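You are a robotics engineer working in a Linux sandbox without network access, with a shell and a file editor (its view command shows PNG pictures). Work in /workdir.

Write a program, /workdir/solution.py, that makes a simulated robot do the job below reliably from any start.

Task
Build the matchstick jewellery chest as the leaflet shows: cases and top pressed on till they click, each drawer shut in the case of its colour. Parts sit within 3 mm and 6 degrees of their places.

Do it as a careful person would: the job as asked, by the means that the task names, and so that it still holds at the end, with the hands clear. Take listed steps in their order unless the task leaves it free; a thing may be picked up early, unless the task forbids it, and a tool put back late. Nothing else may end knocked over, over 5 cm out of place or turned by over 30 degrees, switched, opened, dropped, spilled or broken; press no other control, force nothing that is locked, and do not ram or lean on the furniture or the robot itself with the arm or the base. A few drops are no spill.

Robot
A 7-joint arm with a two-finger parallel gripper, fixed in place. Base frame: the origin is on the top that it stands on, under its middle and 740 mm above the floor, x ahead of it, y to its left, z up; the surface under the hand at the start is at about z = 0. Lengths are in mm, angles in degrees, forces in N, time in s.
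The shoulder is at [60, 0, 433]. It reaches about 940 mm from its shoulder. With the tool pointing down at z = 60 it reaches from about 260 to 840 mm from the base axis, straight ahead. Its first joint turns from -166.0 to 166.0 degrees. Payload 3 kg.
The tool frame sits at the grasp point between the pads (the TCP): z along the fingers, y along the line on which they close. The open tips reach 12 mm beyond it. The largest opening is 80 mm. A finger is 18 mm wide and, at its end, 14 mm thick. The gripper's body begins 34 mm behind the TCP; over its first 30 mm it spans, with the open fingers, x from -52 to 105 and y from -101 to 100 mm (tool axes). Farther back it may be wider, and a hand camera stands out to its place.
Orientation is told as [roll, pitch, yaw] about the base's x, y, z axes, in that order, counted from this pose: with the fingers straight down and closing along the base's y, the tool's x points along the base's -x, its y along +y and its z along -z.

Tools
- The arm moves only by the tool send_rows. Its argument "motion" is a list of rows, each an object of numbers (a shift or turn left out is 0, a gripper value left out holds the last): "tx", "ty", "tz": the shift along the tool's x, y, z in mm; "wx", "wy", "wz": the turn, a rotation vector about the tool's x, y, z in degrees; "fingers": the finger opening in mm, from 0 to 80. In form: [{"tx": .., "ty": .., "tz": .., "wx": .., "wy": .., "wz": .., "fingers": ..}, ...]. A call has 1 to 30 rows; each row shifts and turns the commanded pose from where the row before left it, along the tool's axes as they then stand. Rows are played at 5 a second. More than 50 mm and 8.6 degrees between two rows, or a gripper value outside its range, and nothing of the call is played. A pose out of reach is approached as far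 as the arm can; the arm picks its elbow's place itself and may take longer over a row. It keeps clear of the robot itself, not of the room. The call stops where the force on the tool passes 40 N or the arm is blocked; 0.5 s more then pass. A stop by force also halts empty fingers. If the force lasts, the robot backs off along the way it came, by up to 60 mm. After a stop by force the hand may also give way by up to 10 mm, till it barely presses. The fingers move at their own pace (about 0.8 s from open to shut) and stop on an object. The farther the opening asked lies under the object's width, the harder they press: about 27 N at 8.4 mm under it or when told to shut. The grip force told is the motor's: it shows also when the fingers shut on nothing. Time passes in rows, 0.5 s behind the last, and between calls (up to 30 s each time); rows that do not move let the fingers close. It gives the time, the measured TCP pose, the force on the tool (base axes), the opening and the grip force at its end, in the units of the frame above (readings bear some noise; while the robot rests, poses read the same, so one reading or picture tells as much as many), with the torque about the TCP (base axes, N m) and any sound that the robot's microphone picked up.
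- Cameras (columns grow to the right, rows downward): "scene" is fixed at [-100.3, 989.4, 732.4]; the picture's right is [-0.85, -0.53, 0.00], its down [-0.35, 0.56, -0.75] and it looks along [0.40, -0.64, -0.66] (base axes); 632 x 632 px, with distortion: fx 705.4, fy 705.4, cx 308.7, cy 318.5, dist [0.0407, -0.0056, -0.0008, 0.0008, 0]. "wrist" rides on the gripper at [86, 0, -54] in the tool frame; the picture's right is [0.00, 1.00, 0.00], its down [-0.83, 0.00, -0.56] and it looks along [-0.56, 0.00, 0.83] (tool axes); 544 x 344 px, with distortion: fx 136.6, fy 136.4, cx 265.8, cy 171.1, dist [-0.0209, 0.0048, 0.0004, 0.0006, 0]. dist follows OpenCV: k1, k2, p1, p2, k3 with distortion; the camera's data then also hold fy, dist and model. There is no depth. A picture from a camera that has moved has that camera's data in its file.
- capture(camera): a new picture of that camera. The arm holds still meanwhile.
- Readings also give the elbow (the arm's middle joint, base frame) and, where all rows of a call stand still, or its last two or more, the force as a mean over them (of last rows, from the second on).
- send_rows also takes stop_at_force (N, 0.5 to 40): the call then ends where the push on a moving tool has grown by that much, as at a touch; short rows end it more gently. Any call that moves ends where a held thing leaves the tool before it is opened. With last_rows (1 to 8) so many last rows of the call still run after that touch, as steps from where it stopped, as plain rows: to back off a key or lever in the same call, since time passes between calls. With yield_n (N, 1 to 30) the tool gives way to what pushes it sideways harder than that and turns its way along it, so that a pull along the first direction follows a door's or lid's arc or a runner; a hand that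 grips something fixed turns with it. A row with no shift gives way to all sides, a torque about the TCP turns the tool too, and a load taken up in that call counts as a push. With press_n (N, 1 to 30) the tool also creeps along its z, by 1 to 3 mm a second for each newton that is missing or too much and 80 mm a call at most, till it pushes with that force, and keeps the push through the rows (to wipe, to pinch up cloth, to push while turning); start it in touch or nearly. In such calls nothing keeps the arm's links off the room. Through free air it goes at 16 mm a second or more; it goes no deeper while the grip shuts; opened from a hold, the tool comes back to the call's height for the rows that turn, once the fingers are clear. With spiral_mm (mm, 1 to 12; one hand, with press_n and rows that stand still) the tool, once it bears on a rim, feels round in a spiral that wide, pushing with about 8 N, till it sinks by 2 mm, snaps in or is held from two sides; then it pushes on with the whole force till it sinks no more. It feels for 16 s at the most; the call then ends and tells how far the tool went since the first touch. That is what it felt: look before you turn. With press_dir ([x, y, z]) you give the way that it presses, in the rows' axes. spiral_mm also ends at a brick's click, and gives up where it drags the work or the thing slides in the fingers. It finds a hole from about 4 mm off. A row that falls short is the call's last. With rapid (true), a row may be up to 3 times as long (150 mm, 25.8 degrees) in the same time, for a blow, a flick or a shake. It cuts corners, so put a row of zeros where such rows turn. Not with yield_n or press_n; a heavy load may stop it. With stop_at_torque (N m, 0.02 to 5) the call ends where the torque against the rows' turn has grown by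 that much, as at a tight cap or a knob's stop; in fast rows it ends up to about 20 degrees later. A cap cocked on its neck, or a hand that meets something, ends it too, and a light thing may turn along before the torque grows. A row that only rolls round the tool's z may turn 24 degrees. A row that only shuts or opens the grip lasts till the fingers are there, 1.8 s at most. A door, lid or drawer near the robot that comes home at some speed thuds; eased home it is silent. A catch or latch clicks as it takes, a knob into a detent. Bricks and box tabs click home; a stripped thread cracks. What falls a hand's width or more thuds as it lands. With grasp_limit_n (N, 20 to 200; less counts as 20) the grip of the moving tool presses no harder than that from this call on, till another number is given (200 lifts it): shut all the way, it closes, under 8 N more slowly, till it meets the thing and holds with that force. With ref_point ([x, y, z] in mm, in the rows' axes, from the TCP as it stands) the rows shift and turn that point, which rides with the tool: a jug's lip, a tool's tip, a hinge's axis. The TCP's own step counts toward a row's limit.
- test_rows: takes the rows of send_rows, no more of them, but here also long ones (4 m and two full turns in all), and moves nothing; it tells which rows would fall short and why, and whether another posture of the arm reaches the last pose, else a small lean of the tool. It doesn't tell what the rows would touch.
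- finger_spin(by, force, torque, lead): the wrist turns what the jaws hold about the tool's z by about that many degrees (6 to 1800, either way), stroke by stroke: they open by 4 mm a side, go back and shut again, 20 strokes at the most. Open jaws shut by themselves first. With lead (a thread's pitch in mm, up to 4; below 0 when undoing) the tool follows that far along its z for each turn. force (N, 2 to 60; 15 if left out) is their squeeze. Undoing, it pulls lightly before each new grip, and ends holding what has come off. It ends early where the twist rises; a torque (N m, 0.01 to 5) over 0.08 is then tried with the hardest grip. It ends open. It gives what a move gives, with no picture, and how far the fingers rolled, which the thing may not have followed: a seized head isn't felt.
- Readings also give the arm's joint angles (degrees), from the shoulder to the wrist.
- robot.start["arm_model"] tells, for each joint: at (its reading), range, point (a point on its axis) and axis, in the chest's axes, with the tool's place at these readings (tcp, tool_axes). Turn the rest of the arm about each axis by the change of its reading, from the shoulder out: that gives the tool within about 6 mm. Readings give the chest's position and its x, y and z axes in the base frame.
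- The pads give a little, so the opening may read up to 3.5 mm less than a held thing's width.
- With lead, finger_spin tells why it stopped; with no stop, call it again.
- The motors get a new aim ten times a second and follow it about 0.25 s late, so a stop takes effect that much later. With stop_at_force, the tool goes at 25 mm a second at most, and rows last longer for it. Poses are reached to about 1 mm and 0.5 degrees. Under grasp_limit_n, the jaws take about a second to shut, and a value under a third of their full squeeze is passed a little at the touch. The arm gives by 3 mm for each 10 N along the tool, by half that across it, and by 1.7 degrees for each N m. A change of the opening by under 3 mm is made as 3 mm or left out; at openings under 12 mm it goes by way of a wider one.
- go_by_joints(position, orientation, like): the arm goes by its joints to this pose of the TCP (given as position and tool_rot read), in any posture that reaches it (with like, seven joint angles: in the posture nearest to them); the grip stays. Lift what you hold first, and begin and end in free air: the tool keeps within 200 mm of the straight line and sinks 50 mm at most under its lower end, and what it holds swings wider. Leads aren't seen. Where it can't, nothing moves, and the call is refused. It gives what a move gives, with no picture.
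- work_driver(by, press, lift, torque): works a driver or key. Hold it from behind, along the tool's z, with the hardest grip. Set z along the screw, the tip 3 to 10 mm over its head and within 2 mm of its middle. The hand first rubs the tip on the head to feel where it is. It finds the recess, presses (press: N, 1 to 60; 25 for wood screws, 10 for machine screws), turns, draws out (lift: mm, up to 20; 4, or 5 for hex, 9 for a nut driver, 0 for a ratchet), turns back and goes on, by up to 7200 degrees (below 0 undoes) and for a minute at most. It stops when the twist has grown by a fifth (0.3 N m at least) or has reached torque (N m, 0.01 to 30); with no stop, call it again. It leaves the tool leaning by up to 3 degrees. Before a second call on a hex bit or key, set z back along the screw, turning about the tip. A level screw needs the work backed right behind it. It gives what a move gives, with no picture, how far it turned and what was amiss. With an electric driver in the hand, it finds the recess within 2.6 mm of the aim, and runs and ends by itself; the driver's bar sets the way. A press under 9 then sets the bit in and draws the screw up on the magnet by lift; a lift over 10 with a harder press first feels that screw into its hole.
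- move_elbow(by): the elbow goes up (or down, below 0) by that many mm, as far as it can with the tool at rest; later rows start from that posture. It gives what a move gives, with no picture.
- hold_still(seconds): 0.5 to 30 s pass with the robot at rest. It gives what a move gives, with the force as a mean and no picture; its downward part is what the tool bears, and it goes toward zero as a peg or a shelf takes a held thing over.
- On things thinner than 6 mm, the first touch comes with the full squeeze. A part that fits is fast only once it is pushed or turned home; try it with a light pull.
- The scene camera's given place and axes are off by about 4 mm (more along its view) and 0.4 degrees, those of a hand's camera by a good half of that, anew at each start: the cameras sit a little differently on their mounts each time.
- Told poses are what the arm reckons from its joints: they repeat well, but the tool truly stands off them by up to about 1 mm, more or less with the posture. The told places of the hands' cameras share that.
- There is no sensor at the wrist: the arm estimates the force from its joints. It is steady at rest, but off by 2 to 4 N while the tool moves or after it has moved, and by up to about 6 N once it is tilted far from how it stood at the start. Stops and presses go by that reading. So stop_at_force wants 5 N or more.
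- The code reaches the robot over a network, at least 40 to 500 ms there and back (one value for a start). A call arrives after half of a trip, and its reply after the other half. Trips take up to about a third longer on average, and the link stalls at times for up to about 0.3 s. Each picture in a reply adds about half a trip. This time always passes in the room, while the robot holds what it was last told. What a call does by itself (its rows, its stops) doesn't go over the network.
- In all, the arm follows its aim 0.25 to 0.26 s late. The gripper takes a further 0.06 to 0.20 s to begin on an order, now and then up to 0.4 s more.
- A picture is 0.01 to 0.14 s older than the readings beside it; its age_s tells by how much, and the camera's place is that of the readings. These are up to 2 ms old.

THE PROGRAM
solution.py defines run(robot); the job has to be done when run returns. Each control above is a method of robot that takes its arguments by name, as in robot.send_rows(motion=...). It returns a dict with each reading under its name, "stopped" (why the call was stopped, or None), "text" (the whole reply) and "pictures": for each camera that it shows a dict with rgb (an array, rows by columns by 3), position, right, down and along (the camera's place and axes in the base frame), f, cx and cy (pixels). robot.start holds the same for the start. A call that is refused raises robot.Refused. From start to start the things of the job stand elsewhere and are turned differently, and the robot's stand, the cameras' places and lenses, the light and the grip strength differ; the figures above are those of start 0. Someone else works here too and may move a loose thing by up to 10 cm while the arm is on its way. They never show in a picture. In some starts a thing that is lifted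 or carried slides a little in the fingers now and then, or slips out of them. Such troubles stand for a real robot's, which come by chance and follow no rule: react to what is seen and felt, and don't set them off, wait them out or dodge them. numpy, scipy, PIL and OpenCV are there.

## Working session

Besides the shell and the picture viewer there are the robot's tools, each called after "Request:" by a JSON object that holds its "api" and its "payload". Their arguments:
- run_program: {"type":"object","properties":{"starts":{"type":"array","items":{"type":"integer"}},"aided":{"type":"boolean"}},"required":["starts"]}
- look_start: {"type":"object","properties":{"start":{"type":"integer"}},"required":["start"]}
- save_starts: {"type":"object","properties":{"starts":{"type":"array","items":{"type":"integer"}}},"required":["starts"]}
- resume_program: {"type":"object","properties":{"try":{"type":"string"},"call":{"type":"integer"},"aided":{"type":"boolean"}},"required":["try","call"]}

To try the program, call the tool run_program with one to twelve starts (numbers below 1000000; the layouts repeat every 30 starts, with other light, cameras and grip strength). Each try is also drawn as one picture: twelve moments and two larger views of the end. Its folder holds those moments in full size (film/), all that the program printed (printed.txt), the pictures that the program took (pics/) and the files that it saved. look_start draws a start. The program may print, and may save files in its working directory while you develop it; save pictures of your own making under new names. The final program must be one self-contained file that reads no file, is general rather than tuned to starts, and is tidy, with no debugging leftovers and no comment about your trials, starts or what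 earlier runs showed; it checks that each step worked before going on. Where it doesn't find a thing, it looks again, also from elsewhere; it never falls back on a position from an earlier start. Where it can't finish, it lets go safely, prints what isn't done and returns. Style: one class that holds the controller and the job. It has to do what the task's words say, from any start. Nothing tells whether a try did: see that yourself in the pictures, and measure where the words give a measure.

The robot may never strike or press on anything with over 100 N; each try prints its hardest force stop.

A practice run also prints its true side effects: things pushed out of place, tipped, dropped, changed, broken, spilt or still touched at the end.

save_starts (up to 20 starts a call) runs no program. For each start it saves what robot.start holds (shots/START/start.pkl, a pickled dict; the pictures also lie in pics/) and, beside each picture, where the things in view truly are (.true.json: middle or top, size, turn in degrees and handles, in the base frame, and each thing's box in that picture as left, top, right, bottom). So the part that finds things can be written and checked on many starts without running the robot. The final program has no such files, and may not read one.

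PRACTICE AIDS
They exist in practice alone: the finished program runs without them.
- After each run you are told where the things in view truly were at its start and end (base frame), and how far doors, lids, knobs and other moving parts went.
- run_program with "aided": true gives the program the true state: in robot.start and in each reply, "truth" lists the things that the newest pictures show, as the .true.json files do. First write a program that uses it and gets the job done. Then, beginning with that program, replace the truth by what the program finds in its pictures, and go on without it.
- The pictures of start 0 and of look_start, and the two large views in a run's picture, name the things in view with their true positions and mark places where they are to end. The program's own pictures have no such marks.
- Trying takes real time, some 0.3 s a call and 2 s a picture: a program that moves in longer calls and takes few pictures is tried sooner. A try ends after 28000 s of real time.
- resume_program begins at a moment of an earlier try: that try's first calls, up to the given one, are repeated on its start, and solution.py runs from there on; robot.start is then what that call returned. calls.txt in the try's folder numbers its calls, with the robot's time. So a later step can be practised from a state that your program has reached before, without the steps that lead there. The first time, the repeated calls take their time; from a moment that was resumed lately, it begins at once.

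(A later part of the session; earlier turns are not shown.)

```bash
sed -n 800,1220p /workdir/solution.py
```

```text
        return boxes

    def clearance(self, poses, obstacles, opening, load=()):
        """For each pose and obstacle, the gap to forearm, hand and load, up to 20 mm."""
        solids = HAND + list(load)
        for side, (z, thick) in itertools.product((-1, 1), (((-4, 12), 15), ((-12, -4), 21), ((-34, -12), 27))):
            solids.append(box((-9, 9), (side * opening / 2, side * (opening / 2 + thick)), z))
        (bearing, slope), arm = self.forearms(poses), np.tile(np.eye(4), (len(poses), len(FOREARM), 1, 1))
        to_elbow = np.c_[-np.sin(slope)[:, None] * bearing, np.cos(slope)]
        arm[..., :3, 3] = self.wrists(poses)[:, None] + to_elbow[:, None] * np.c_[list(FOREARM)]
        mine = np.concatenate([poses[:, None] @ np.array([s[0] for s in solids]), arm], 1)
        halves = np.array([s[1] for s in solids] + [(half,) * 3 for half in FOREARM.values()])
        others, sizes = (np.array(column) for column in zip(*obstacles))
        inside = np.einsum('psok,okl->psol', mine[:, :, None, :3, 3] - others[:, :3, 3], others[:, :3, :3])
        result = (np.abs(inside) - sizes).max(-1) - norm(halves, axis=1)[:, None]
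        p, s, o = np.nonzero(result < 20)
        result[p, s, o] = gaps(mine[p, s], halves[s], others[o], sizes[o])
        return np.minimum(result.min(1), 20)

    def comfort(self, poses, opening, skip=None):
        """How well hand and arm fit at these poses: under 0 they do not, 1 is ample."""
        poses = np.array(poses)
        if any(apart(poses[-1], goal) < 25 for goal in self.unreached):
            return -1
        free, stretch = self.clearance(poses, self.obstacles(skip), opening).min(0), self.stretch(poses)
        (_, pitch, _, wound), (inward, aside) = self.angles(poses[0]), self.bend(poses)
        return min(1, free[:2].min() - 0.3, (free[2:].min() - 1.5) / 4, (stretch.min() - 230) / 50, (714 - stretch.max()) / 8,
                   (155 - wound + 0.7 * min(0, pitch)) / 10, (86 - abs(pitch)) / 4, (20 + inward + aside / 4).min() / 8)

    @staticmethod
    def poses_of(states):
        poses = np.tile(np.eye(4), (len(states), 1, 1))
        poses[:, :3, 3] = states[:, :3]
        poses[:, :3, :3] = Rotation.from_euler('ZYX', states[:, 3:], degrees=True).as_matrix()
        return poses @ DOWN

    def sweep(self, a, b, step=25, turn=8):
        count = max(1, norm((b - a)[:3]) / step, np.abs(b - a)[3:].sum() / turn)
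        return self.poses_of(np.linspace(a, b, int(np.ceil(count)) + 1))

    def plan(self, goal, room, sway, flare, bend):
        """A low, short way to goal as a list of states: x, y, z, yaw, pitch, roll."""
        ends = np.array([self.aim, goal])
        first, last = (np.r_[pose[:3, 3], self.angles(pose)[:3]] for pose in ends)
        obstacles = self.obstacles() + [box(*BOARD, (0, 55 if self.lost else 22), self.board)]
        load = [box(*BOUNDS[kind(self.held)], self.in_hand)] if self.held else []
        obstacles += [(shifted(pose, (0, 0, SAG)), halves) for pose, halves in self.things() if self.held]
        end_gaps = self.clearance(ends, obstacles, self.opening, load)
        end_stretch, end_bend = self.stretch(ends), self.bend(ends)[0]

        def free(poses):
            away, stretch = norm(poses[:, None, :3, 3] - ends[:, :3, 3], axis=2), self.stretch(poses)
            wanted = np.minimum(15, (end_gaps - 1.5 + flare * away[..., None]).min(1))
            return ((stretch > np.minimum(room, (end_stretch - 15 + 0.1 * away).min(1))) & (stretch < 716)
                    & (self.bend(poses)[0] > np.minimum(bend, (end_bend - 4 + 0.15 * away).min(1)))
                    & (self.clearance(poses, obstacles, self.opening, load) > wanted).all(1))

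        def passable(a, b):
            return free(self.sweep(a, b, 12, 5)).all()

        if passable(first, last):
            return [first, last]
        draw = self.random
        spread = moved(self.board, draw.uniform((-170, -340, 40), (180, 340, 330), (5000, 3)))
        turns = first[3:] + np.clip(draw.uniform(-0.2, 1.2, (5000, 1)), 0, 1) * (last - first)[3:]
        turns += draw.normal(0, (sway, sway / 2, 0), turns.shape)
        near = [end + draw.normal(0, reach, (150, 6)) * (1, 1, 1, sway / 60, sway / 120, 0)
                for end in (first, last) for reach in (15, 40)]
        states = np.concatenate([np.c_[spread, turns], *near])
        states = np.concatenate([[first, last], *(batch[free(self.poses_of(batch))] for batch in np.split(states, 8))])
        lengths, neighbours = cKDTree(states).query(states, min(24, len(states)))
        i, j = np.repeat(np.arange(len(states)), neighbours.shape[1]), neighbours.ravel()
        u, v, z = moved(inv(self.board), states[:, :3]).T
        toll = 1 + bool(self.held) * (np.abs(z) / 100 + 2 * ((u < -90) | (u > 150) | (np.abs(v) > 310)))
        costs = 1 + lengths.ravel() * (toll[i] + toll[j])
        for _ in range(80):
            graph = csr_matrix((costs, (i, j)), (len(states), len(states)))
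            previous = dijkstra(graph, directed=False, indices=1, return_predecessors=True)[1]
            if previous[0] < 0:
                return None
            way = [0]
            while way[-1] != 1:
                way.append(previous[way[-1]])
            blocked = [(a, b) for a, b in zip(way, way[1:]) if not passable(states[a], states[b])]
            for a, b in blocked:
                costs[(i == a) & (j == b) | (i == b) & (j == a)] = np.inf
            if not blocked:
                route = [0]
                while route[-1] != 1:
                    route.append(next(k for k in way[::-1] if passable(states[route[-1]], states[k])))
                return list(states[route])
        return None

    def routes(self, goal):
        """Ways to goal, each a list of legs. Those that end with the wrist nearly flipped come last."""
        awkward = []
        for limits in ((290, 0, 0.3), (290, 15, 0.2), (290, 25, 0.1), (330, 30, 0.1), (270, 40, 0.05), (250, 50, 0)):
            for bend in (-90, 5):
                states = self.plan(goal, *limits, bend)
                if states is None:
                    break
                legs = list(zip(states, states[1:]))
                joints = self.postures(np.concatenate([self.sweep(*leg) for leg in legs]))[-1]
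                if abs(joints[4]) - joints[5] < 75:
                    yield legs
                else:
                    awkward.append((abs(joints[4]) - joints[5], legs))
        yield from (legs for _, legs in sorted(awkward, key=lambda route: route[0]))

    def travel(self, goal):
        """Goes to goal round everything that is known, and tells whether there was a way."""
        for legs in self.routes(goal):
            trial = [row for leg in legs for row in rows_through(self.sweep(*leg, 150, 30))]
            if 'fall short' not in self.robot.test_rows(motion=trial[:30])['text']:
                self.follow([self.sweep(*leg) for leg in legs])
                if abs(self.joints[2]) > 12:
                    self.note(self.robot.move_elbow(by=300))
                    self.aim = self.pose
                return True
        self.unreached.append(goal)
        return False

    # ---- seeing

    def picture(self):
        self.note(self.robot.hold_still(seconds=0.5))
        view = develop(self.robot.capture(camera='wrist')['pictures']['wrist'])
        return {**view, 'hand': self.pose, 'place': self.pose @ self.mount, 'fingers': (hand_shape(self.opening), self.pose)}

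    def setting(self, view, *names):
        """The view, told of all known bodies but those named."""
        places = {**self.places(), 'cleats': self.board, 'holder': self.holder if self.holder_emptied else None}
        if self.held:
            places[self.held] = view['hand'] @ self.in_hand
        others = [(MODELS[name], pose) for name, pose in places.items() if pose is not None and name not in names]
        others.append(view['fingers'])
        return among(view, others + [(MODELS['board'], self.board)] * ('board' not in names), others)

    def find_board(self):
        """Finds the board roughly, with the arm drawn back and aside where that is needed to see it."""
        places = np.mgrid[-900:900:10, -900:900:10, BOARD_TOP:BOARD_TOP + 1].reshape(3, -1).T
        bearing = np.degrees(np.arctan2(self.pose[1, 3], self.pose[0, 3]))
        for turn, camera in itertools.product((None, 0, -25, 25), ('scene', 'wrist')):
            if turn is not None:
                self.move(frame(yaw=bearing + turn) @ tool((400, 0, 420), 0, -20))
            view = among(develop(self.robot.capture(camera=camera)['pictures'][camera]), [])
            self.board = self.foot = spot_board(view, places[norm(places, axis=1) < 900], 0.45)
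            if self.board is not None:
                return
        raise RuntimeError('the work board is not in sight')

    def calibrate(self):
        """Finds the board exactly, and how the hand's camera sits on its mount."""
        views, found = [], False
        for yaw, pitch, x, z in ((0, 0, -20, 130), (-30, 25, 20, 90), (45, 0, 0, 85), (120, 0, 0, 85), (180, 45, 0, 85)):
            if self.travel(self.board @ tool((x, 0, z), yaw, pitch)):
                view = self.picture()
                views.append(among(view, [view['fingers']]))
                if not found:
                    near = moved(self.board, np.mgrid[-48:49:6, -48:49:6, 0:1].reshape(3, -1).T)
                    board = spot_board(views[-1], near, 0.35, self.board)
                    found = board is not None
                    self.board = self.foot = board if found else self.board
        fit = refine(views, MODELS['bench'], self.board, self.board, (4, 4, 0.7, 0, 0, 1), self.board, (8, 6, 4, 3, 2, 2),
                     mount=(2.5, 2.5, 2.5, 0.3, 0.3, 0.3))
        if len(views) < 3 or fit['support'] < 0.25:
            raise RuntimeError('the foot is not seen clearly')
        self.board = self.foot = fit['pose']
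        self.mount = fit['mount'] @ self.mount
        return [{**view, 'place': view['hand'] @ self.mount} for view in views[::-1]]

    def plain(self, view, name, pose):
        """Whether the picture would show the part well if it lay at pose."""
        origin, points = view['place'][:3, 3], corners(name, pose)
        distance = norm(points - origin, axis=1)
        unhidden = cast(view['others'], origin, unit(points - origin))[0] > distance - 8
        return (unhidden & within(view, project(view, points), 6) & (distance < 330)).mean() > 0.8

    def askew(self, name, pose):
        """Whether the part does not lie flat, or touches something on which it may be propped up."""
        flat = any(abs(tilt(pose) - tilt(rest)) < 1 for rest in rests(name))
        return not flat or room_for(name, pose, self.things(name)) < 3

    def model(self, name, pose):
        """How the part looks at pose: the mirror comes standing in a holder."""
        in_holder = self.holder is None or norm((pose - self.holder)[:3, 3]) < 8 and not self.holder_emptied
        return MODELS['stand' if name == 'mirror' and tilt(pose) < 10 and in_holder else name]

    def shows(self, view, name, pose):
        """Whether the part is to be seen at pose."""
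        view = self.setting(view, name)
        return resemblance(overlapping(view) if self.askew(name, pose) else view, self.model(name, pose), pose[None])[0] > 0.49

    def locate(self, views, name, pose):
        """Fits a resting part to the first picture, then to all that show it; gives a rating (0 for none) and the pose."""
        model, askew = self.model(name, pose), self.askew(name, pose)
        level = frame(moved(pose, model['middle']), heading(pose))
        spread = (3, 3, 3, 5, 5, 5) if askew else (3, 3, 0.3, 0, 0, 0 if kind(name) == 'cone' and tilt(pose) < 45 else 5)
        pose = search(views[0], model, pose, level, spread, 7, 4 if askew else 2)['pose']
        views = views[:1] + [view for view in views[1:] if self.plain(view, name, pose)]
        pose = facing(views, name, pose)
        fit = refine(views, model, pose, level, spread, pose, (4, 3, 2))
        views += [overlapping(view) for view in views if askew]
        looks = {other: np.mean([resemblance(view, self.model(other, pose), fit['pose'][None]) for view in views])
                 for other in (name, *self.lost) if kind(other) == kind(name)}
        return (looks[name] + fit['support'] - 0.07 * askew) * (looks[name] >= max(looks.values())), fit['pose']

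    def places_in(self, view, off_board):
        """A grid of places on the board, and on the table round it, that the picture shows from above."""
        grid = np.mgrid[-330:180:6, -540:540:6, 0:1].reshape(3, -1).T
        on_board = (np.abs(grid - (30, 0, 0)) < (150, 340, 1)).all(1)
        grid[~on_board, 2] = -BOARD_TOP
        places = moved(self.board, grid[on_board | off_board])
        return places[norm(places[:, :2] - view['place'][:2, 3], axis=1) < 1.2 * (view['place'][2, 3] - BOARD_TOP)]

    def lying(self, view, name, tumbled):
        """Poses in which the part seems to lie flat."""
        places, seeds = self.places_in(view, tumbled), []
        for rest in rests(name)[:None if tumbled else 1]:
            rise = moved(rest, MODELS[name]['middle'])
            seeds.append(spread_over(colourful(view, places + rise, 7) - rise, [rest], 15))
        return hunt(view, MODELS[name], np.concatenate(seeds), 3, 4)

    def perched(self, view, name):
        """Poses in which the part seems to lie on other things or against them."""
        model, places, draw = MODELS[name], self.places_in(view, True), self.random
        places = np.r_[colourful(view, places + (0, 0, 15), 15), places[norm((places - self.foot[:3, 3])[:, :2], axis=1) < 75]]
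        if not len(places):
            return []
        seeds = spread_over(np.zeros((1, 3)), [resting(name), *rests(name)], 5)
        seeds = seeds[draw.integers(len(seeds), size=150000)]
        sways = Rotation.from_rotvec(draw.normal(0, 18, (len(seeds), 3)), degrees=True)
        seeds[:, :3, :3] = sways.as_matrix() @ seeds[:, :3, :3]
        seeds[:, :3, 3] = draw.choice(places, len(seeds)) - seeds[:, :3, :3] @ model['middle']
        drop = dropper([body for body in view['others'] if body is not view['fingers']], model, view['place'][:3, 3])
        return [pose for pose in hunt(overlapping(view), model, drop(seeds), 3, 12, 6, drop) if self.askew(name, pose)]

    def candidates(self, view, name, tumbled):
        poses = self.lying(view, name, tumbled) + (self.perched(view, name) if tumbled else [])
        if kind(name) == 'case':
            poses = [min((pose @ frame(yaw=yaw) for yaw in (0, 90, 180, 270)[:4 if tilt(pose) < 45 else 1]),
                         key=lambda pose: norm(turn_between(pose, self.lost[name]))) for pose in poses]
        if kind(name) in ('mirror', 'top'):
            poses += [pose @ frame(yaw=180) for pose in poses if tilt(pose) < 45]
        return [pose for k, pose in enumerate(poses) if all(apart(pose, other) > 8 for other in poses[:k])]

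    def finds(self, views, names, tumbled, firsts=1):
        """Where the first pictures seem to show missing parts, as (rating, pose, name), the best borne out by all first."""
        known, finds = [self.setting(view) for view in views if names], []
        for k, name in itertools.product(range(len(known[:firsts])), names):
            for pose in self.candidates(known[k], name, tumbled):
                if all(apart(pose, other) > 5 for _, other, named in finds if named == name):
                    finds.append((*self.locate(known[k:] + known[:k], name, pose), name))
        finds = [(rating, pose, name) for rating, pose, name in finds if room_for(name, pose, self.obstacles(name)) > -9
                 and moved(inv(self.board) @ pose, MODELS[name]['middle'])[0] < BOARD[0][1] + 10]
        return sorted(finds, key=lambda find: -find[0])

    def found(self, name, pose):
        del self.lost[name]
        self.loose[name] = pose
        if name == 'mirror' and self.holder is None:
            self.holder = pose

    def find(self, views, names, least=0.95):
        """Looks in the first picture for missing parts that stand upright on the board."""
        for rating, pose, name in self.finds(views, [name for name in names if name in self.lost], False):
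            if (rating > least and name in self.lost and room_for(name, pose, self.boxes()) > -5
                    and self.shows(views[0], name, pose)):
                self.found(name, pose)

    def survey(self, view, skip=None):
        """Checks that the loose parts which the picture shows still lie where they did."""
        for name, pose in list(self.loose.items()):
            if name != skip and self.plain(self.setting(view, name), name, pose) and not self.shows(view, name, pose):
                self.lost[name] = self.loose.pop(name)

    def look_down_on(self, spot, heights=(190, 250, 330), aside=(0, 0)):
        """A list with a picture of the spot from over it or from aside, empty if the arm does not get there."""
        poses = [tool((0, 0, 0), heading(self.board) + yaw, pitch) for yaw in (0, 180, 90, -90) for pitch in (14, 0)]
        poses.sort(key=lambda pose: abs(self.angles(shifted(pose, spot))[0] - self.angles(self.pose)[0]))
        for height, pose in itertools.product(heights, poses):
            pose = shifted(pose, np.r_[spot[:2] + aside, BOARD_TOP + height] - pose[:3, :3] @ CAMERA)
            _, down, along = moved(inv(pose @ self.mount), spot)
            if -0.85 < down / along < 0.4 and self.comfort([pose], self.opening + 25) > 0.9 and self.travel(pose):
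                view = self.picture()
                self.survey(view)
                return [view]
        return []

    def look_round(self, name, pose):
        """Pictures of a part from its four sides, taken as they are asked for."""
        middle, level = moved(pose, MODELS[name]['middle']), frame(yaw=heading(pose))
        heights = np.add((130, 170, 230, 310), max(20, middle[2] - BOARD_TOP))
        for way in ((1, 0), (0, 1), (-1, 0), (0, -1)):
            yield from self.look_down_on(middle, heights, 110 * level[:2, :2] @ way)

    def examine(self, name, hint):
        """Looks at a likely find from all sides. Keeps the missing parts that are surely there, and gives the other finds."""
        views = list(self.look_round(name, hint))
        while True:
            finds = [(rating - 0.3 * (sum(self.plain(self.setting(view), name, pose) for view in views) < 2), pose, name)
                     for rating, pose, name in self.finds(views, self.lost, True, 4)]
            rating, pose, name = max(finds, key=lambda find: find[0], default=(0, hint, name))
            if rating < 1.1 or not beside(pose, [hint]):
                return finds
            self.found(name, pose)

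    def track_down(self, name):
        """Looks for a part that fell or was moved, and for all others that are missing, as they may be in the way."""
        last, examined, doubtful = self.lost[name][:3, 3], [], []
        spots = [last, *moved(self.board, np.r_[OVER_BOARD, ROUND_BOARD])]
        for spot in sorted(spots, key=lambda spot: norm((spot - last)[:2])):
            if self.time > self.begun + SECONDS_PER_PART:
                raise TimeoutError(f'the search for the {name} takes too long')
            hints = self.finds(self.look_down_on(spot), self.lost, True)
            while hints := [(rating, pose, which) for rating, pose, which in hints
                            if rating > 0.75 + 0.025 * len(examined) and which in self.lost and not beside(pose, examined)]:
                examined.append(hints[0][1])
                finds = self.examine(hints[0][2], hints[0][1])
                doubtful += [(rating - 0.15 * beside(pose, self.failed_grips), pose) for rating, pose, which in finds
                             if rating > 0.88 and which == name and beside(pose, examined[-1:])]
                hints = finds + hints
            if not self.lost:
                return
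        if name in self.lost and doubtful:
            self.found(name, max(doubtful, key=lambda find: find[0])[1])
        if name in self.lost:
            raise RuntimeError(f'the {name} is not in sight')

    def take_stock(self, views):
        """Finds all parts on the board, the mirror and the cones last as bits of the others may look like them."""
        for v in (-220, 220):
            views = self.look_down_on(moved(self.board, np.array([30, v, 0]))) + views
        parts = list(SEATS)
        for names in (parts[1:-3], parts[-3:-2], parts[-2:]):
            for least, first in itertools.product((1.15, 0.95), range(len(views))):
                self.find(views[first:] + views[:first], names, least)
            for spot in moved(self.board, OVER_BOARD):
                if self.lost.keys() & names:
                    views = self.look_down_on(spot) + views
                    self.find(views, names)

    def looks_as_taken(self, view):
        """Whether the held part shows the same pattern at the same pixels as when it was taken."""
        if self.first_look is None:
            return False
        face = matt_face(self.first_look, MODELS[self.held], self.first_look['hand'] @ self.as_taken)
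        return pattern(view, face) @ pattern(self.first_look, face) > 0.33

    def has_slid(self):
        return apart(self.in_hand, self.as_taken) > 2.5

    def see_held(self, view):
        """Finds how the held part sits in the fingers, and tells whether it has neither sunk nor swung."""
        view, model = self.setting(view, self.held), MODELS[self.held]
        about, pose = frame(self.pose[:3, 3], heading(self.pose)), self.pose @ self.in_hand
        askew = np.degrees(np.arccos(min(1, np.abs(self.in_hand[1, :3]).max())))

        def fitted(start, ahead, down, swing, reach, tries):
            spread = (ahead, 0.3 + askew / 10, down, 0.2 + askew / 3, swing, 0.3)
            fit = search(view, model, start, about, spread, reach, tries)
            return {**fit, 'score': fit['score'] * resemblance(view, model, fit['pose'][None])[0]}

        def slid():
            small = kind(self.held) == 'cone'
            lowest = 1 if small else corners(self.held, pose)[:, 2].max() - fingertips(self.pose, 0)
            starts = [shifted(pose, (0, 0, -drop)) for drop in np.arange(0, max(1, lowest), 10)]
            sunk = max((fitted(start, 0.6, 5, 0.7, 14, 5) for start in starts), key=score)
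            starts = [sunk['pose'], *starts[:1 if sunk['support'] > 0.45 else None]]
            swung = max((fitted(start, 3, 6, 8, 20, 6) for start in starts), key=score)
            if apart(swung['pose'], steady['pose']) > 3:
                swung = max(swung, fitted(swung['pose'], 3, 4, 6, 12, 6), key=score)
            for fit, doubt in ((sunk, 1.12 if 3 < (pose - sunk['pose'])[2, 3] < 12 else 1.25), (swung, 1.38)):
                risen = moved(fit['pose'] - pose, model['middle'])[2] > 0.5
                if fit['support'] > steady['support'] - 0.03 and not (small and (risen or fit['support'] < 0.5)):
                    yield {**fit, 'score': min(fit['score'] / (doubt * (1.5 if risen else 1)), fit['score'] - 0.5)}

        steady = fitted(pose, 0.6, 0.3, 0.4, 5, 2)
        as_taken = fitted(self.pose @ self.as_taken, 0.6, 0.3, 0.4, 5, 2) if self.has_slid() else steady
        best = as_taken if self.looks_as_taken(view) else max(steady, as_taken, *slid(), key=score)
        self.in_hand = inv(self.pose) @ best['pose']
        return apart(best['pose'], pose) < 2.5

    def see_chest(self, view):
        """Finds the chest in its cleats, and gives its pose, which is not kept if it leans."""
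        names = [name for name in self.built if kind(name) in ('foot', 'case', 'top')]
        view, model = self.setting(view, *names), joined(*((MODELS[name], SEATS[name]) for name in names))
        level = frame((*self.foot[:2, 3], self.board[2, 3]), heading(self.foot))
        upright = search(view, model, level, level, (1, 1, 0.4, 0.08, 0.08, 1), 6, 2)
        leaning = search(view, model, level, level, (2, 2, 2, 2, 3, 2), 14, 3)
        if leaning['score'] > 1.15 * upright['score'] + 2 and leaning['support'] > max(0.35, upright['support']):
            return leaning['pose']
        if upright['support'] > 0.22:
            self.foot = upright['pose']
        return self.foot

    def see_both(self):
        """Looks at the held part and the chest; tells whether the one sits as it did and the other stands upright."""
        view = self.picture()
        steady = self.see_held(view)
        return tilt(self.see_chest(view)) < 1 and steady

    def see_placed(self, name, view):
        """Where a part that was put on the chest lies, counted from its seat, or None if it is not seen there."""
        seat = self.see_chest(view) @ SEATS[name]
        view, model = self.setting(view, name), MODELS[name]
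        if kind(name) == 'drawer':
            model = shape(model['solids'][-1])
            knob = max((seat @ frame((x, 0, 0)) for x in range(-30, 2)), key=lambda pose: vividness(view, model, pose))
            fit = refine([view], model, knob, seat, (1.5, 0.5, 0.3, 0, 0, 0), knob)
        else:
            fit = search(view, model, seat, seat, (1.5, 1.5, 1, 0, 0, 0) if kind(name) == 'cone' else (1, 1, 2, 1, 1, 1), 12, 4)
        if fit['support'] < 0.15 or resemblance(view, model, fit['pose'][None])[0] < 0.3:
            return None
        return inv(seat) @ fit['pose']

    # ---- taking and putting down

    def hover(self, name, pose, grasp):
        """The pose just over the part from which the fingers slide down along its sides to grasp."""
        grip = inv(pose) @ grasp
```

```bash
sed -n 1220,1650p /workdir/solution.py
```

```text
        grip = inv(pose) @ grasp
        side = pose[:3, np.abs(grip[:2, 1]).argmax()]
        up = (0, 0, 1) - side * side[2]
        return shifted(grasp, up / up[2] * (corners(name, pose)[:, 2].max() + 9 - fingertips(grasp, span(name, grip))))

    def fits_at(self, name, pose, grip):
        grasp = pose @ grip
        if grasp[2, 2] > -0.2 or abs(grasp[2, 1]) > 0.75:
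            return -1
        return self.comfort(blend(grasp, self.hover(name, pose, grasp), (0, 0.33, 0.67, 1)), span(name, grip), name)

    def fits_seat(self, name, grip):
        seat = self.foot @ SEATS[name]
        if kind(name) == 'drawer':
            return self.comfort([seat @ frame((x, 0, 0)) @ grip for x in (-24, -50, -75)], span(name, grip), name)
        if kind(name) in CLICKING and grip[2, 2] > -0.74:
            return -1
        return self.comfort([shifted(seat @ grip, (0, 0, z)) for z in (0, 25)], span(name, grip), name)

    def grips(self, name, pose, table=GRIPS):
        """Ways to hold the part where it lies, as (cost, pose, grip), with the grip in the part's frame."""
        ideal, yaws, anchors = table.get(kind(name), (0, {}, {}))
        level = corners(name, pose)[:, 2].min() + (3 if tilt(pose) < 45 else 1.5)
        leans = (0, 7, -7, 13, -13) if kind(name) == 'case' and table is GRIPS else (0,)
        for twin, yaw, anchor, pitch, lean in itertools.product(twins(name, pose), yaws, anchors, range(-180, 180, 10), leans):
            grip = tool(anchor, yaw, ideal + pitch, lean)
            if (twin @ grip)[2, 2] > -0.3 or abs((twin @ grip)[2, 1]) > 0.7:
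                continue
            for _ in range(2):
                grip[2, 3] += max(0, 3 - fingertips(grip, span(name, grip))) * (grip[2, 2] < 0.1)
                grip[:3, 3] += max(0, level - fingertips(twin @ grip, span(name, grip))) * twin[2, :3]
            if kind(name) != 'cone' or moved(inv(grip), CONE_WAIST)[2] < 12:
                yield abs(pitch) / 25 + yaws[yaw] + anchors[anchor] + abs(lean) / 3, twin, grip

    def choose_grip(self, name, options, usable):
        """The best of the ways to take a loose part, among those with a grip that usable rates above 0."""
        best, least = None, np.inf
        for cost, pose, grip in sorted(options, key=lambda option: option[0]):
            if cost >= least:
                break
            cost += (0, 3, np.inf)[min(2, sum(apart(pose @ grip, failed) < 15 for failed in self.failed_grips))]
            cost += abs(self.angles(pose @ grip)[3]) / 400 + max(0, 8 - self.bend((pose @ grip)[None])[0][0]) / 12
            comfort = self.fits_at(name, pose, grip) if cost < least else 0
            comfort = min(comfort, usable(grip)) if comfort > 0 else 0
            if comfort > 0 and cost + 3 * (1 - comfort) < least:
                best, least = (pose, grip), cost + 3 * (1 - comfort)
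        return best

    def final_grip(self, name, pose):
        """A way to take the part with which it can go straight to its seat."""
        options = [(0, pose, DRAWER_GRIP)] * int(tilt(pose) < 10) if kind(name) == 'drawer' else self.grips(name, pose)
        return self.choose_grip(name, options, lambda grip: self.fits_seat(name, grip))

    def interim_grip(self, name):
        """A way to take the part with which it can be put down elsewhere, upright if that can be."""
        options = [option for table in (GRIPS, INTERIM_GRIPS) for option in self.grips(name, self.loose[name], table)]
        for places in self.free_places(name):
            choice = self.choose_grip(name, options,
                                      lambda grip: any(self.fits_at(name, place, grip) > 0.7 for place in places))
            if choice:
                return choice
        return None

    def take(self, name, expected, grip, just_seen):
        """Takes the part with this grip. Gives False if a closer look or the fingers show that it lies otherwise."""
        self.loose[name] = expected
        if not self.travel(self.hover(name, expected, expected @ grip)):
            return False
        self.fingers(span(name, grip))
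        view = self.picture()
        pose = self.locate([self.setting(view, name)], name, expected)[1]
        if self.shows(view, name, pose):
            self.loose[name] = pose
        elif not just_seen:
            self.lost[name] = self.loose.pop(name)
        self.survey(view, name)
        self.find([view], self.lost)
        pose = self.loose.get(name)
        if pose is None or apart(pose, expected) > 12 or self.fits_at(name, pose, grip) <= 0:
            return False
        grasp = pose @ grip
        hover = self.hover(name, pose, grasp)
        self.failed_grips.append(grasp)
        self.move(hover)
        self.lost[name] = self.loose.pop(name)
        self.move(shifted(grasp, (0, 0, 3)), 5, stop_at_force=9)
        self.settle(grasp, 0.6)
        self.fingers(0)
        if abs(self.opening - width(name, grip)) > 3.5:
            self.fingers(span(name, grip))
            self.move(hover, 5)
            return False
        self.failed_grips.pop()
        del self.lost[name]
        self.held, self.in_hand = name, shifted(inv(grip), (inv(self.pose) @ grasp)[:3, 3] * (1, 0, 1))
        self.clicked, self.as_taken, self.taken_from = False, self.in_hand, pose
        if self.model(name, pose) is MODELS['stand']:
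            self.holder, self.holder_emptied = pose, True
        self.first_look = self.picture() if name == 'mirror' else None
        self.move(hover, 5)
        return True

    def holding_at(self, place):
        return place @ inv(self.in_hand)

    def let_go(self):
        name, self.held = self.held, None
        self.fingers(span(name, inv(self.in_hand)))

    def free_places(self, name):
        """Lists of poses on the board in which to put the part down, those that help most toward its seat first."""
        final = DRAWER_GRIP if kind(name) == 'drawer' else min(self.grips(name, HERE), key=lambda option: option[0])[2]
        spots = [self.board @ frame((u, v, 0)) for u in (-66, 0, 70) for v in (150, 190, 230, 270, -150, -210, -270)]
        room = [room_for(name, spot, self.obstacles(name)[2:]) for spot in spots]
        upright = [spot for spot, gap in zip(spots, room) if gap > 15 and self.fits_at(name, spot, final) > 0.7]
        roomy = [spot for spot, gap in zip(spots, room) if gap > 40]
        any_way = [spot @ frame(yaw=yaw) for spot in roomy[:2] + roomy[4::3]
                   for yaw in self.random.permutation(range(0, 360, 90))]
        on_end = [spot @ resting(name, *tilts) for spot in any_way for tilts in STEADY_ENDS[kind(name)]]
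        if name != 'mirror':
            yield from (upright, any_way)
        if kind(name) in ('mirror', 'cone'):
            yield [place for place in on_end if self.final_grip(name, place)]
        yield from (on_end, upright)

    def free_place(self, name):
        grip = inv(self.in_hand)
        places = (place for places in self.free_places(name) for place in places if self.fits_at(name, place, grip) > 0.5)
        return next(places, self.taken_from)

    def set_on(self, place):
        """Lowers the held part to a place and lets go, unless it meets something well above. Tells whether it let go."""
        name, goal, start = self.held, self.holding_at(place), self.aim
        try:
            self.move(shifted(goal, (0, 0, 2)), 5, stop_at_force=9)
            self.move(shifted(goal, (0, 0, -0.5)), 2)
            self.loose[name] = place
        except RuntimeError:
            if self.pose[2, 3] > goal[2, 3] + 12 or self.slipped():
                self.unreached.append(start)
                self.move(start)
                return False
            self.lost[name] = place
        self.let_go()
        self.move(self.hover(name, place, self.pose))
        return True

    def put_down(self):
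        """Puts the held part on a free place, or else back where it was, to be taken otherwise."""
        name = self.held
        for attempt in range(8):
            place = self.free_place(name) if attempt < 6 else self.taken_from
            back = place is self.taken_from
            if back:
                self.failed_grips.append(self.holding_at(place))
            if self.travel(self.hover(name, place, self.holding_at(place))):
                view = self.picture()
                self.see_held(view)
                self.survey(view)
                self.find([view], self.lost)
                free = room_for(name, place, self.boxes()) > (-5 if back else 10)
                if free and (back or self.fits_at(name, place, inv(self.in_hand)) > 0) and self.set_on(place):
                    return
        raise RuntimeError(f'no room to put the {name} down')

    def pushes(self, name):
        """Ways to push a loose part over the board, as (merit, where the shut fingers start, how they shift)."""
        pose, things = self.loose[name], self.things(name)
        middle, points = moved(pose, MODELS[name]['middle']), corners(name, pose)
        floor, room = points[:, 2].min(), room_for(name, pose, things)
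        low = floor + max(1.5, 0.8 * (middle[2] - floor) - 7)
        stances = list(itertools.product(range(0, 360, 45), (0, 20, -20, 40, 58), (low, low + 10), (0, 9, -9)))
        for bearing, length in itertools.product(range(0, 360, 15), (35, 80, 140)):
            way, across = frame(yaw=heading(self.board) + bearing)[:3, :2].T
            rooms = [room_for(name, shifted(pose, share * length * way), things) for share in (0.1, 0.3, 0.5, 0.75, 1)]
            u, v, _ = moved(inv(self.board), middle + length * way)
            if min(rooms) < min(room, 3) - 1.5 or floor > BOARD_TOP - 5 and not (-95 < u < 160 and abs(v) < 315):
                continue
            behind = middle + (((points - middle) @ way).min() - 24) * way
            for yaw, pitch, level, side in stances:
                start = tool(behind + side * across, heading(self.board) + yaw, pitch)
                start[2, 3] += level - fingertips(start, 0)
                path = [shifted(start, by) for by in ((0, 0, 0), (length + 10) * way / 2, (length + 10) * way, (0, 0, 50))]
                landing = self.clearance(np.array([start, path[-1]]), [box(*BOUNDS[kind(name)], pose)], 0).min()
                if level < points[:, 2].max() - 3 and landing > 1.5 and (comfort := self.comfort(path, 0, name)) > 0:
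                    merit = min(rooms[-1], 50) + 20 * comfort - abs(pitch) / 10 - abs(side) - level + low
                    yield merit, start, (length + 10) * way

    def push_clear(self, name):
        """Pushes a part that the fingers cannot get round to where there is more room."""
        pushes = sorted(self.pushes(name), key=lambda push: self.random.uniform(0, 8) - push[0])
        self.fingers(0)
        for _, start, shift in pushes[:8]:
            if self.travel(shifted(start, (0, 0, 50))):
                self.lost[name] = self.loose.pop(name)
                self.move(start, 5, stop_at_force=9)
                self.move(shifted(start, shift), 5, stop_at_force=9)
                self.move(shifted(start, 0.9 * shift + (0, 0, 3)), 5)
                self.move(shifted(self.aim, (0, 0, 50)))
                return
        self.lost[name] = self.loose.pop(name)
        raise RuntimeError(f'no way to get at the {name}')

    def fetch(self, name):
        """Gets the part into the hand, held as its seat needs it."""
        for _ in range(8):
            missed = name in self.lost
            if missed:
                self.track_down(name)
            final = self.final_grip(name, self.loose[name])
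            choice = final or self.interim_grip(name)
            if not choice:
                self.push_clear(name)
            elif self.take(name, *choice, missed):
                if final:
                    return
                self.put_down()
        raise RuntimeError(f'no way to take the {name}')

    # ---- the job

    def line_up(self, name, offset):
        """Brings the held part to an offset from its seat, till a new look agrees."""
        out = -self.foot[:3, 0] if kind(name) == 'drawer' else self.foot[:3, 2]
        for _ in range(5):
            if self.fits_seat(name, inv(self.in_hand)) <= 0:
                break
            target = self.foot @ SEATS[name] @ frame(offset)
            if apart(self.holding_at(target), self.aim) > 7:
                short = 15 - (self.pose @ self.in_hand - target)[:3, 3] @ out
                if short > 1:
                    self.move(shifted(self.aim, short * out), 8)
                self.move(shifted(self.holding_at(target), 15 * out), 8)
            self.settle(self.holding_at(target))
            if self.clicked or self.see_both():
                return
        raise RuntimeError(f'the {name} cannot be lined up with its seat')

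    def bring(self, name, offset):
        if not self.travel(self.holding_at(self.foot @ SEATS[name] @ frame(offset))):
            raise RuntimeError(f'no way to the seat of the {name}')
        if not self.see_both():
            self.see_both()

    def push_down(self, force, free):
        """Lowers the tool till something clicks or it bears force more than free."""
        for _ in range(24):
            if self.clicked or self.force[2] - free > force:
                break
            self.nudge((0, 0, -1.5))

    def seems_seated(self, name):
        self.see_held(self.picture())
        x, y, z = (inv(self.foot @ SEATS[name]) @ self.pose @ self.in_hand)[:3, 3]
        return np.hypot(x, y) < 5 and z < 0.6 * DEPTHS[kind(name)] + 1

    def lower_in(self, name):
        """Feels the held part into its seat, and presses a case or the top home."""
        depth = DEPTHS[kind(name)]
        self.bring(name, (0, 0, STAND_OFFS[kind(name)]))
        step = 0.8 if name == 'mirror' else 1.4
        for x, y in ((0, 0), (0, 0), (1, 0), (-1, 0), (0, 1), (0, -1), (2, 0), (-2, 0), (1, 1), (-1, -1), (1, -1), (-1, 1)):
            self.line_up(name, (0, 0, depth + 4))
            goal = self.holding_at(self.foot @ SEATS[name] @ frame((step * x, step * y, 0)))
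            if not self.clicked:
                self.settle(shifted(goal, (0, 0, depth + 1.5)))
            free = self.force[2]
            self.push_down(7, free)
            if self.clicked or self.pose[2, 3] - goal[2, 3] < 0.6 * depth:
                self.push_down(21 if kind(name) in CLICKING else 0, free)
                self.nudge((0, 0, self.pose[2, 3] - self.aim[2, 3]))
                if self.clicked or not self.has_slid() or self.seems_seated(name):
                    return
            self.move(shifted(self.pose, (0, 0, 4)), 4)
        raise RuntimeError(f'the {name} does not find its seat')

    def press_home(self, name):
        """Presses on the middle of a part with shut fingers."""
        over = self.foot @ SEATS[name] @ tool((0, 0, 54), heading(self.pose) - heading(self.foot))
        if not self.travel(over):
            return
        self.fingers(0)
        self.move(shifted(over, (0, 0, -3 if kind(name) == 'case' else -22)), 6)
        self.push_down(32, self.force[2])
        self.move(over, 6)
        self.fingers(66)

    def leave_on_seat(self, name):
        self.let_go()
        self.built.append(name)
        self.move(self.hover(name, self.foot @ SEATS[name], self.pose), 8)

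    def put_on(self, name):
        if name not in self.built:
            self.fetch(name)
            self.lower_in(name)
            self.leave_on_seat(name)
        views = itertools.chain([self.picture()], self.look_round(name, self.foot @ SEATS[name]))
        offsets = (self.see_placed(name, view) for view in views)
        if not any(self.clicked or offset is not None and norm(offset[:3, 3]) < 3 for offset in offsets):
            self.built.remove(name)
            self.lost[name] = self.foot @ SEATS[name]
            raise RuntimeError(f'the {name} is not on its seat')
        if not self.clicked and kind(name) in CLICKING:
            self.press_home(name)
            if not self.clicked:
                raise RuntimeError(f'the {name} does not click')

    def at_knob(self, name, x, z=9.5):
        return self.foot @ SEATS[name] @ tool((x, 0, z), 180, 60)

    def shut(self, name):
        """Pushes a drawer by its knob till it is seen shut."""
        self.fingers(0)
        for stop in (-53.5, -52.5, -51.5):
            self.move(self.at_knob(name, -78), 10)
            self.move(self.at_knob(name, stop - 4), 3)
            self.settle(self.at_knob(name, stop))
            self.move(self.at_knob(name, -78, 15), 10)
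            offset = self.see_placed(name, self.picture())
            if offset is not None and offset[0, 3] > -1.3:
                return
        raise RuntimeError(f'the {name} does not shut')

    def feed(self, name, offset):
        """Moves the held drawer on to an offset from its seat, and tells whether it got there or pushed the chest."""
        self.move(self.holding_at(self.foot @ SEATS[name] @ frame(offset)), 2)
        view = self.picture()
        steady = self.see_held(view)
        reached = inv(self.see_chest(view) @ SEATS[name]) @ self.pose @ self.in_hand
        return steady and reached[0, 3] > offset[0] - 2.3

    def slide_in(self, name):
        self.fetch(name)
        self.bring(name, (-74, 0, 14))
        for y, z in ((0, 1.3), (0, 1.3), (0, 0.7), (0, 1.9), (0.8, 1.3), (-0.8, 1.3), (0, 2.5)):
            self.line_up(name, (-56.5, y, z))
            self.settle(self.holding_at(self.foot @ SEATS[name] @ frame((-55, y, z))), 0.35)
            if self.feed(name, (-46.5, y, z)) and self.feed(name, (-40, y, z)):
                break
            self.draw_out(name)
            self.see_both()
        else:
            raise RuntimeError(f'the {name} does not go into its case')
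        self.move(self.holding_at(self.foot @ SEATS[name] @ frame((-20, 0, 1))), 3)
        self.let_go()
        self.built.append(name)
        self.move(self.at_knob(name, -78, 12), 10)

    def put_in(self, name):
        if name not in self.built:
            self.slide_in(name)
        self.shut(name)

    def draw_out(self, name):
        depth = (inv(self.foot @ SEATS[name]) @ self.pose @ self.in_hand)[0, 3]
        self.move(shifted(self.pose, self.foot[:3, 0] * (-62 - depth)), 3)

    def recover(self, name):
        """Gets the hand free after something went wrong."""
        self.note(self.robot.hold_still(seconds=1))
        self.aim = self.pose
        at_case = self.held and kind(name) == 'drawer' and apart(self.holding_at(self.foot @ SEATS[name]), self.pose) < 60
        if self.slipped():
            self.lost[name], self.held = self.pose @ self.in_hand, None
        if self.held and self.clicked:
            self.leave_on_seat(name)
        elif self.held:
            if at_case:
                self.draw_out(name)
            else:
                self.move(shifted(self.pose, (0, 0, 20)), 5)
            self.put_down()
            if name in self.loose:
                self.lost[name] = self.loose.pop(name)
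        elif at_case:
            self.fingers(54)
            self.move(self.at_knob(name, -78, 15), 10)
            if self.see_placed(name, self.picture()) is not None:
                del self.lost[name]
                self.built.append(name)
        else:
            self.fingers(min(80, self.opening + 13))
            self.move(shifted(self.pose, (0, 0, 35)), 8)

    def fit_part(self, name):
        self.failed_grips, self.unreached, self.begun = [], [], self.time
        for attempt in range(6):
            try:
                if attempt:
                    self.recover(name)
                return self.put_in(name) if kind(name) == 'drawer' else self.put_on(name)
            except (RuntimeError, self.robot.Refused) as trouble:
                print(f'Trouble: {trouble}.')
        raise RuntimeError(f'the {name} could not be fitted')

    def withdraw(self):
        """Sets down what is still held on whatever lies under it, and lifts the hand clear."""
        with contextlib.suppress(RuntimeError, self.robot.Refused):
            if self.held:
                self.move(shifted(self.pose, (0, 0, -self.pose[2, 3])), 5, stop_at_force=7)
        with contextlib.suppress(RuntimeError, self.robot.Refused):
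            if self.held:
                self.let_go()
            self.move(shifted(self.pose, (0, 0, 60)))

    def build(self):
        to_do = list(SEATS)[1:]
        try:
            self.find_board()
            self.lost = dict.fromkeys(to_do, self.board)
            self.take_stock(self.calibrate())
            while to_do:
                self.fit_part(to_do[0])
                del to_do[0]
            print('The chest is built.')
        except (RuntimeError, TimeoutError, self.robot.Refused) as trouble:
            print(f'Stopped, as {trouble}. Not done: {", ".join(to_do)}.')
        finally:
            self.withdraw()


def run(robot):
    ChestBuilder(robot).build()
```

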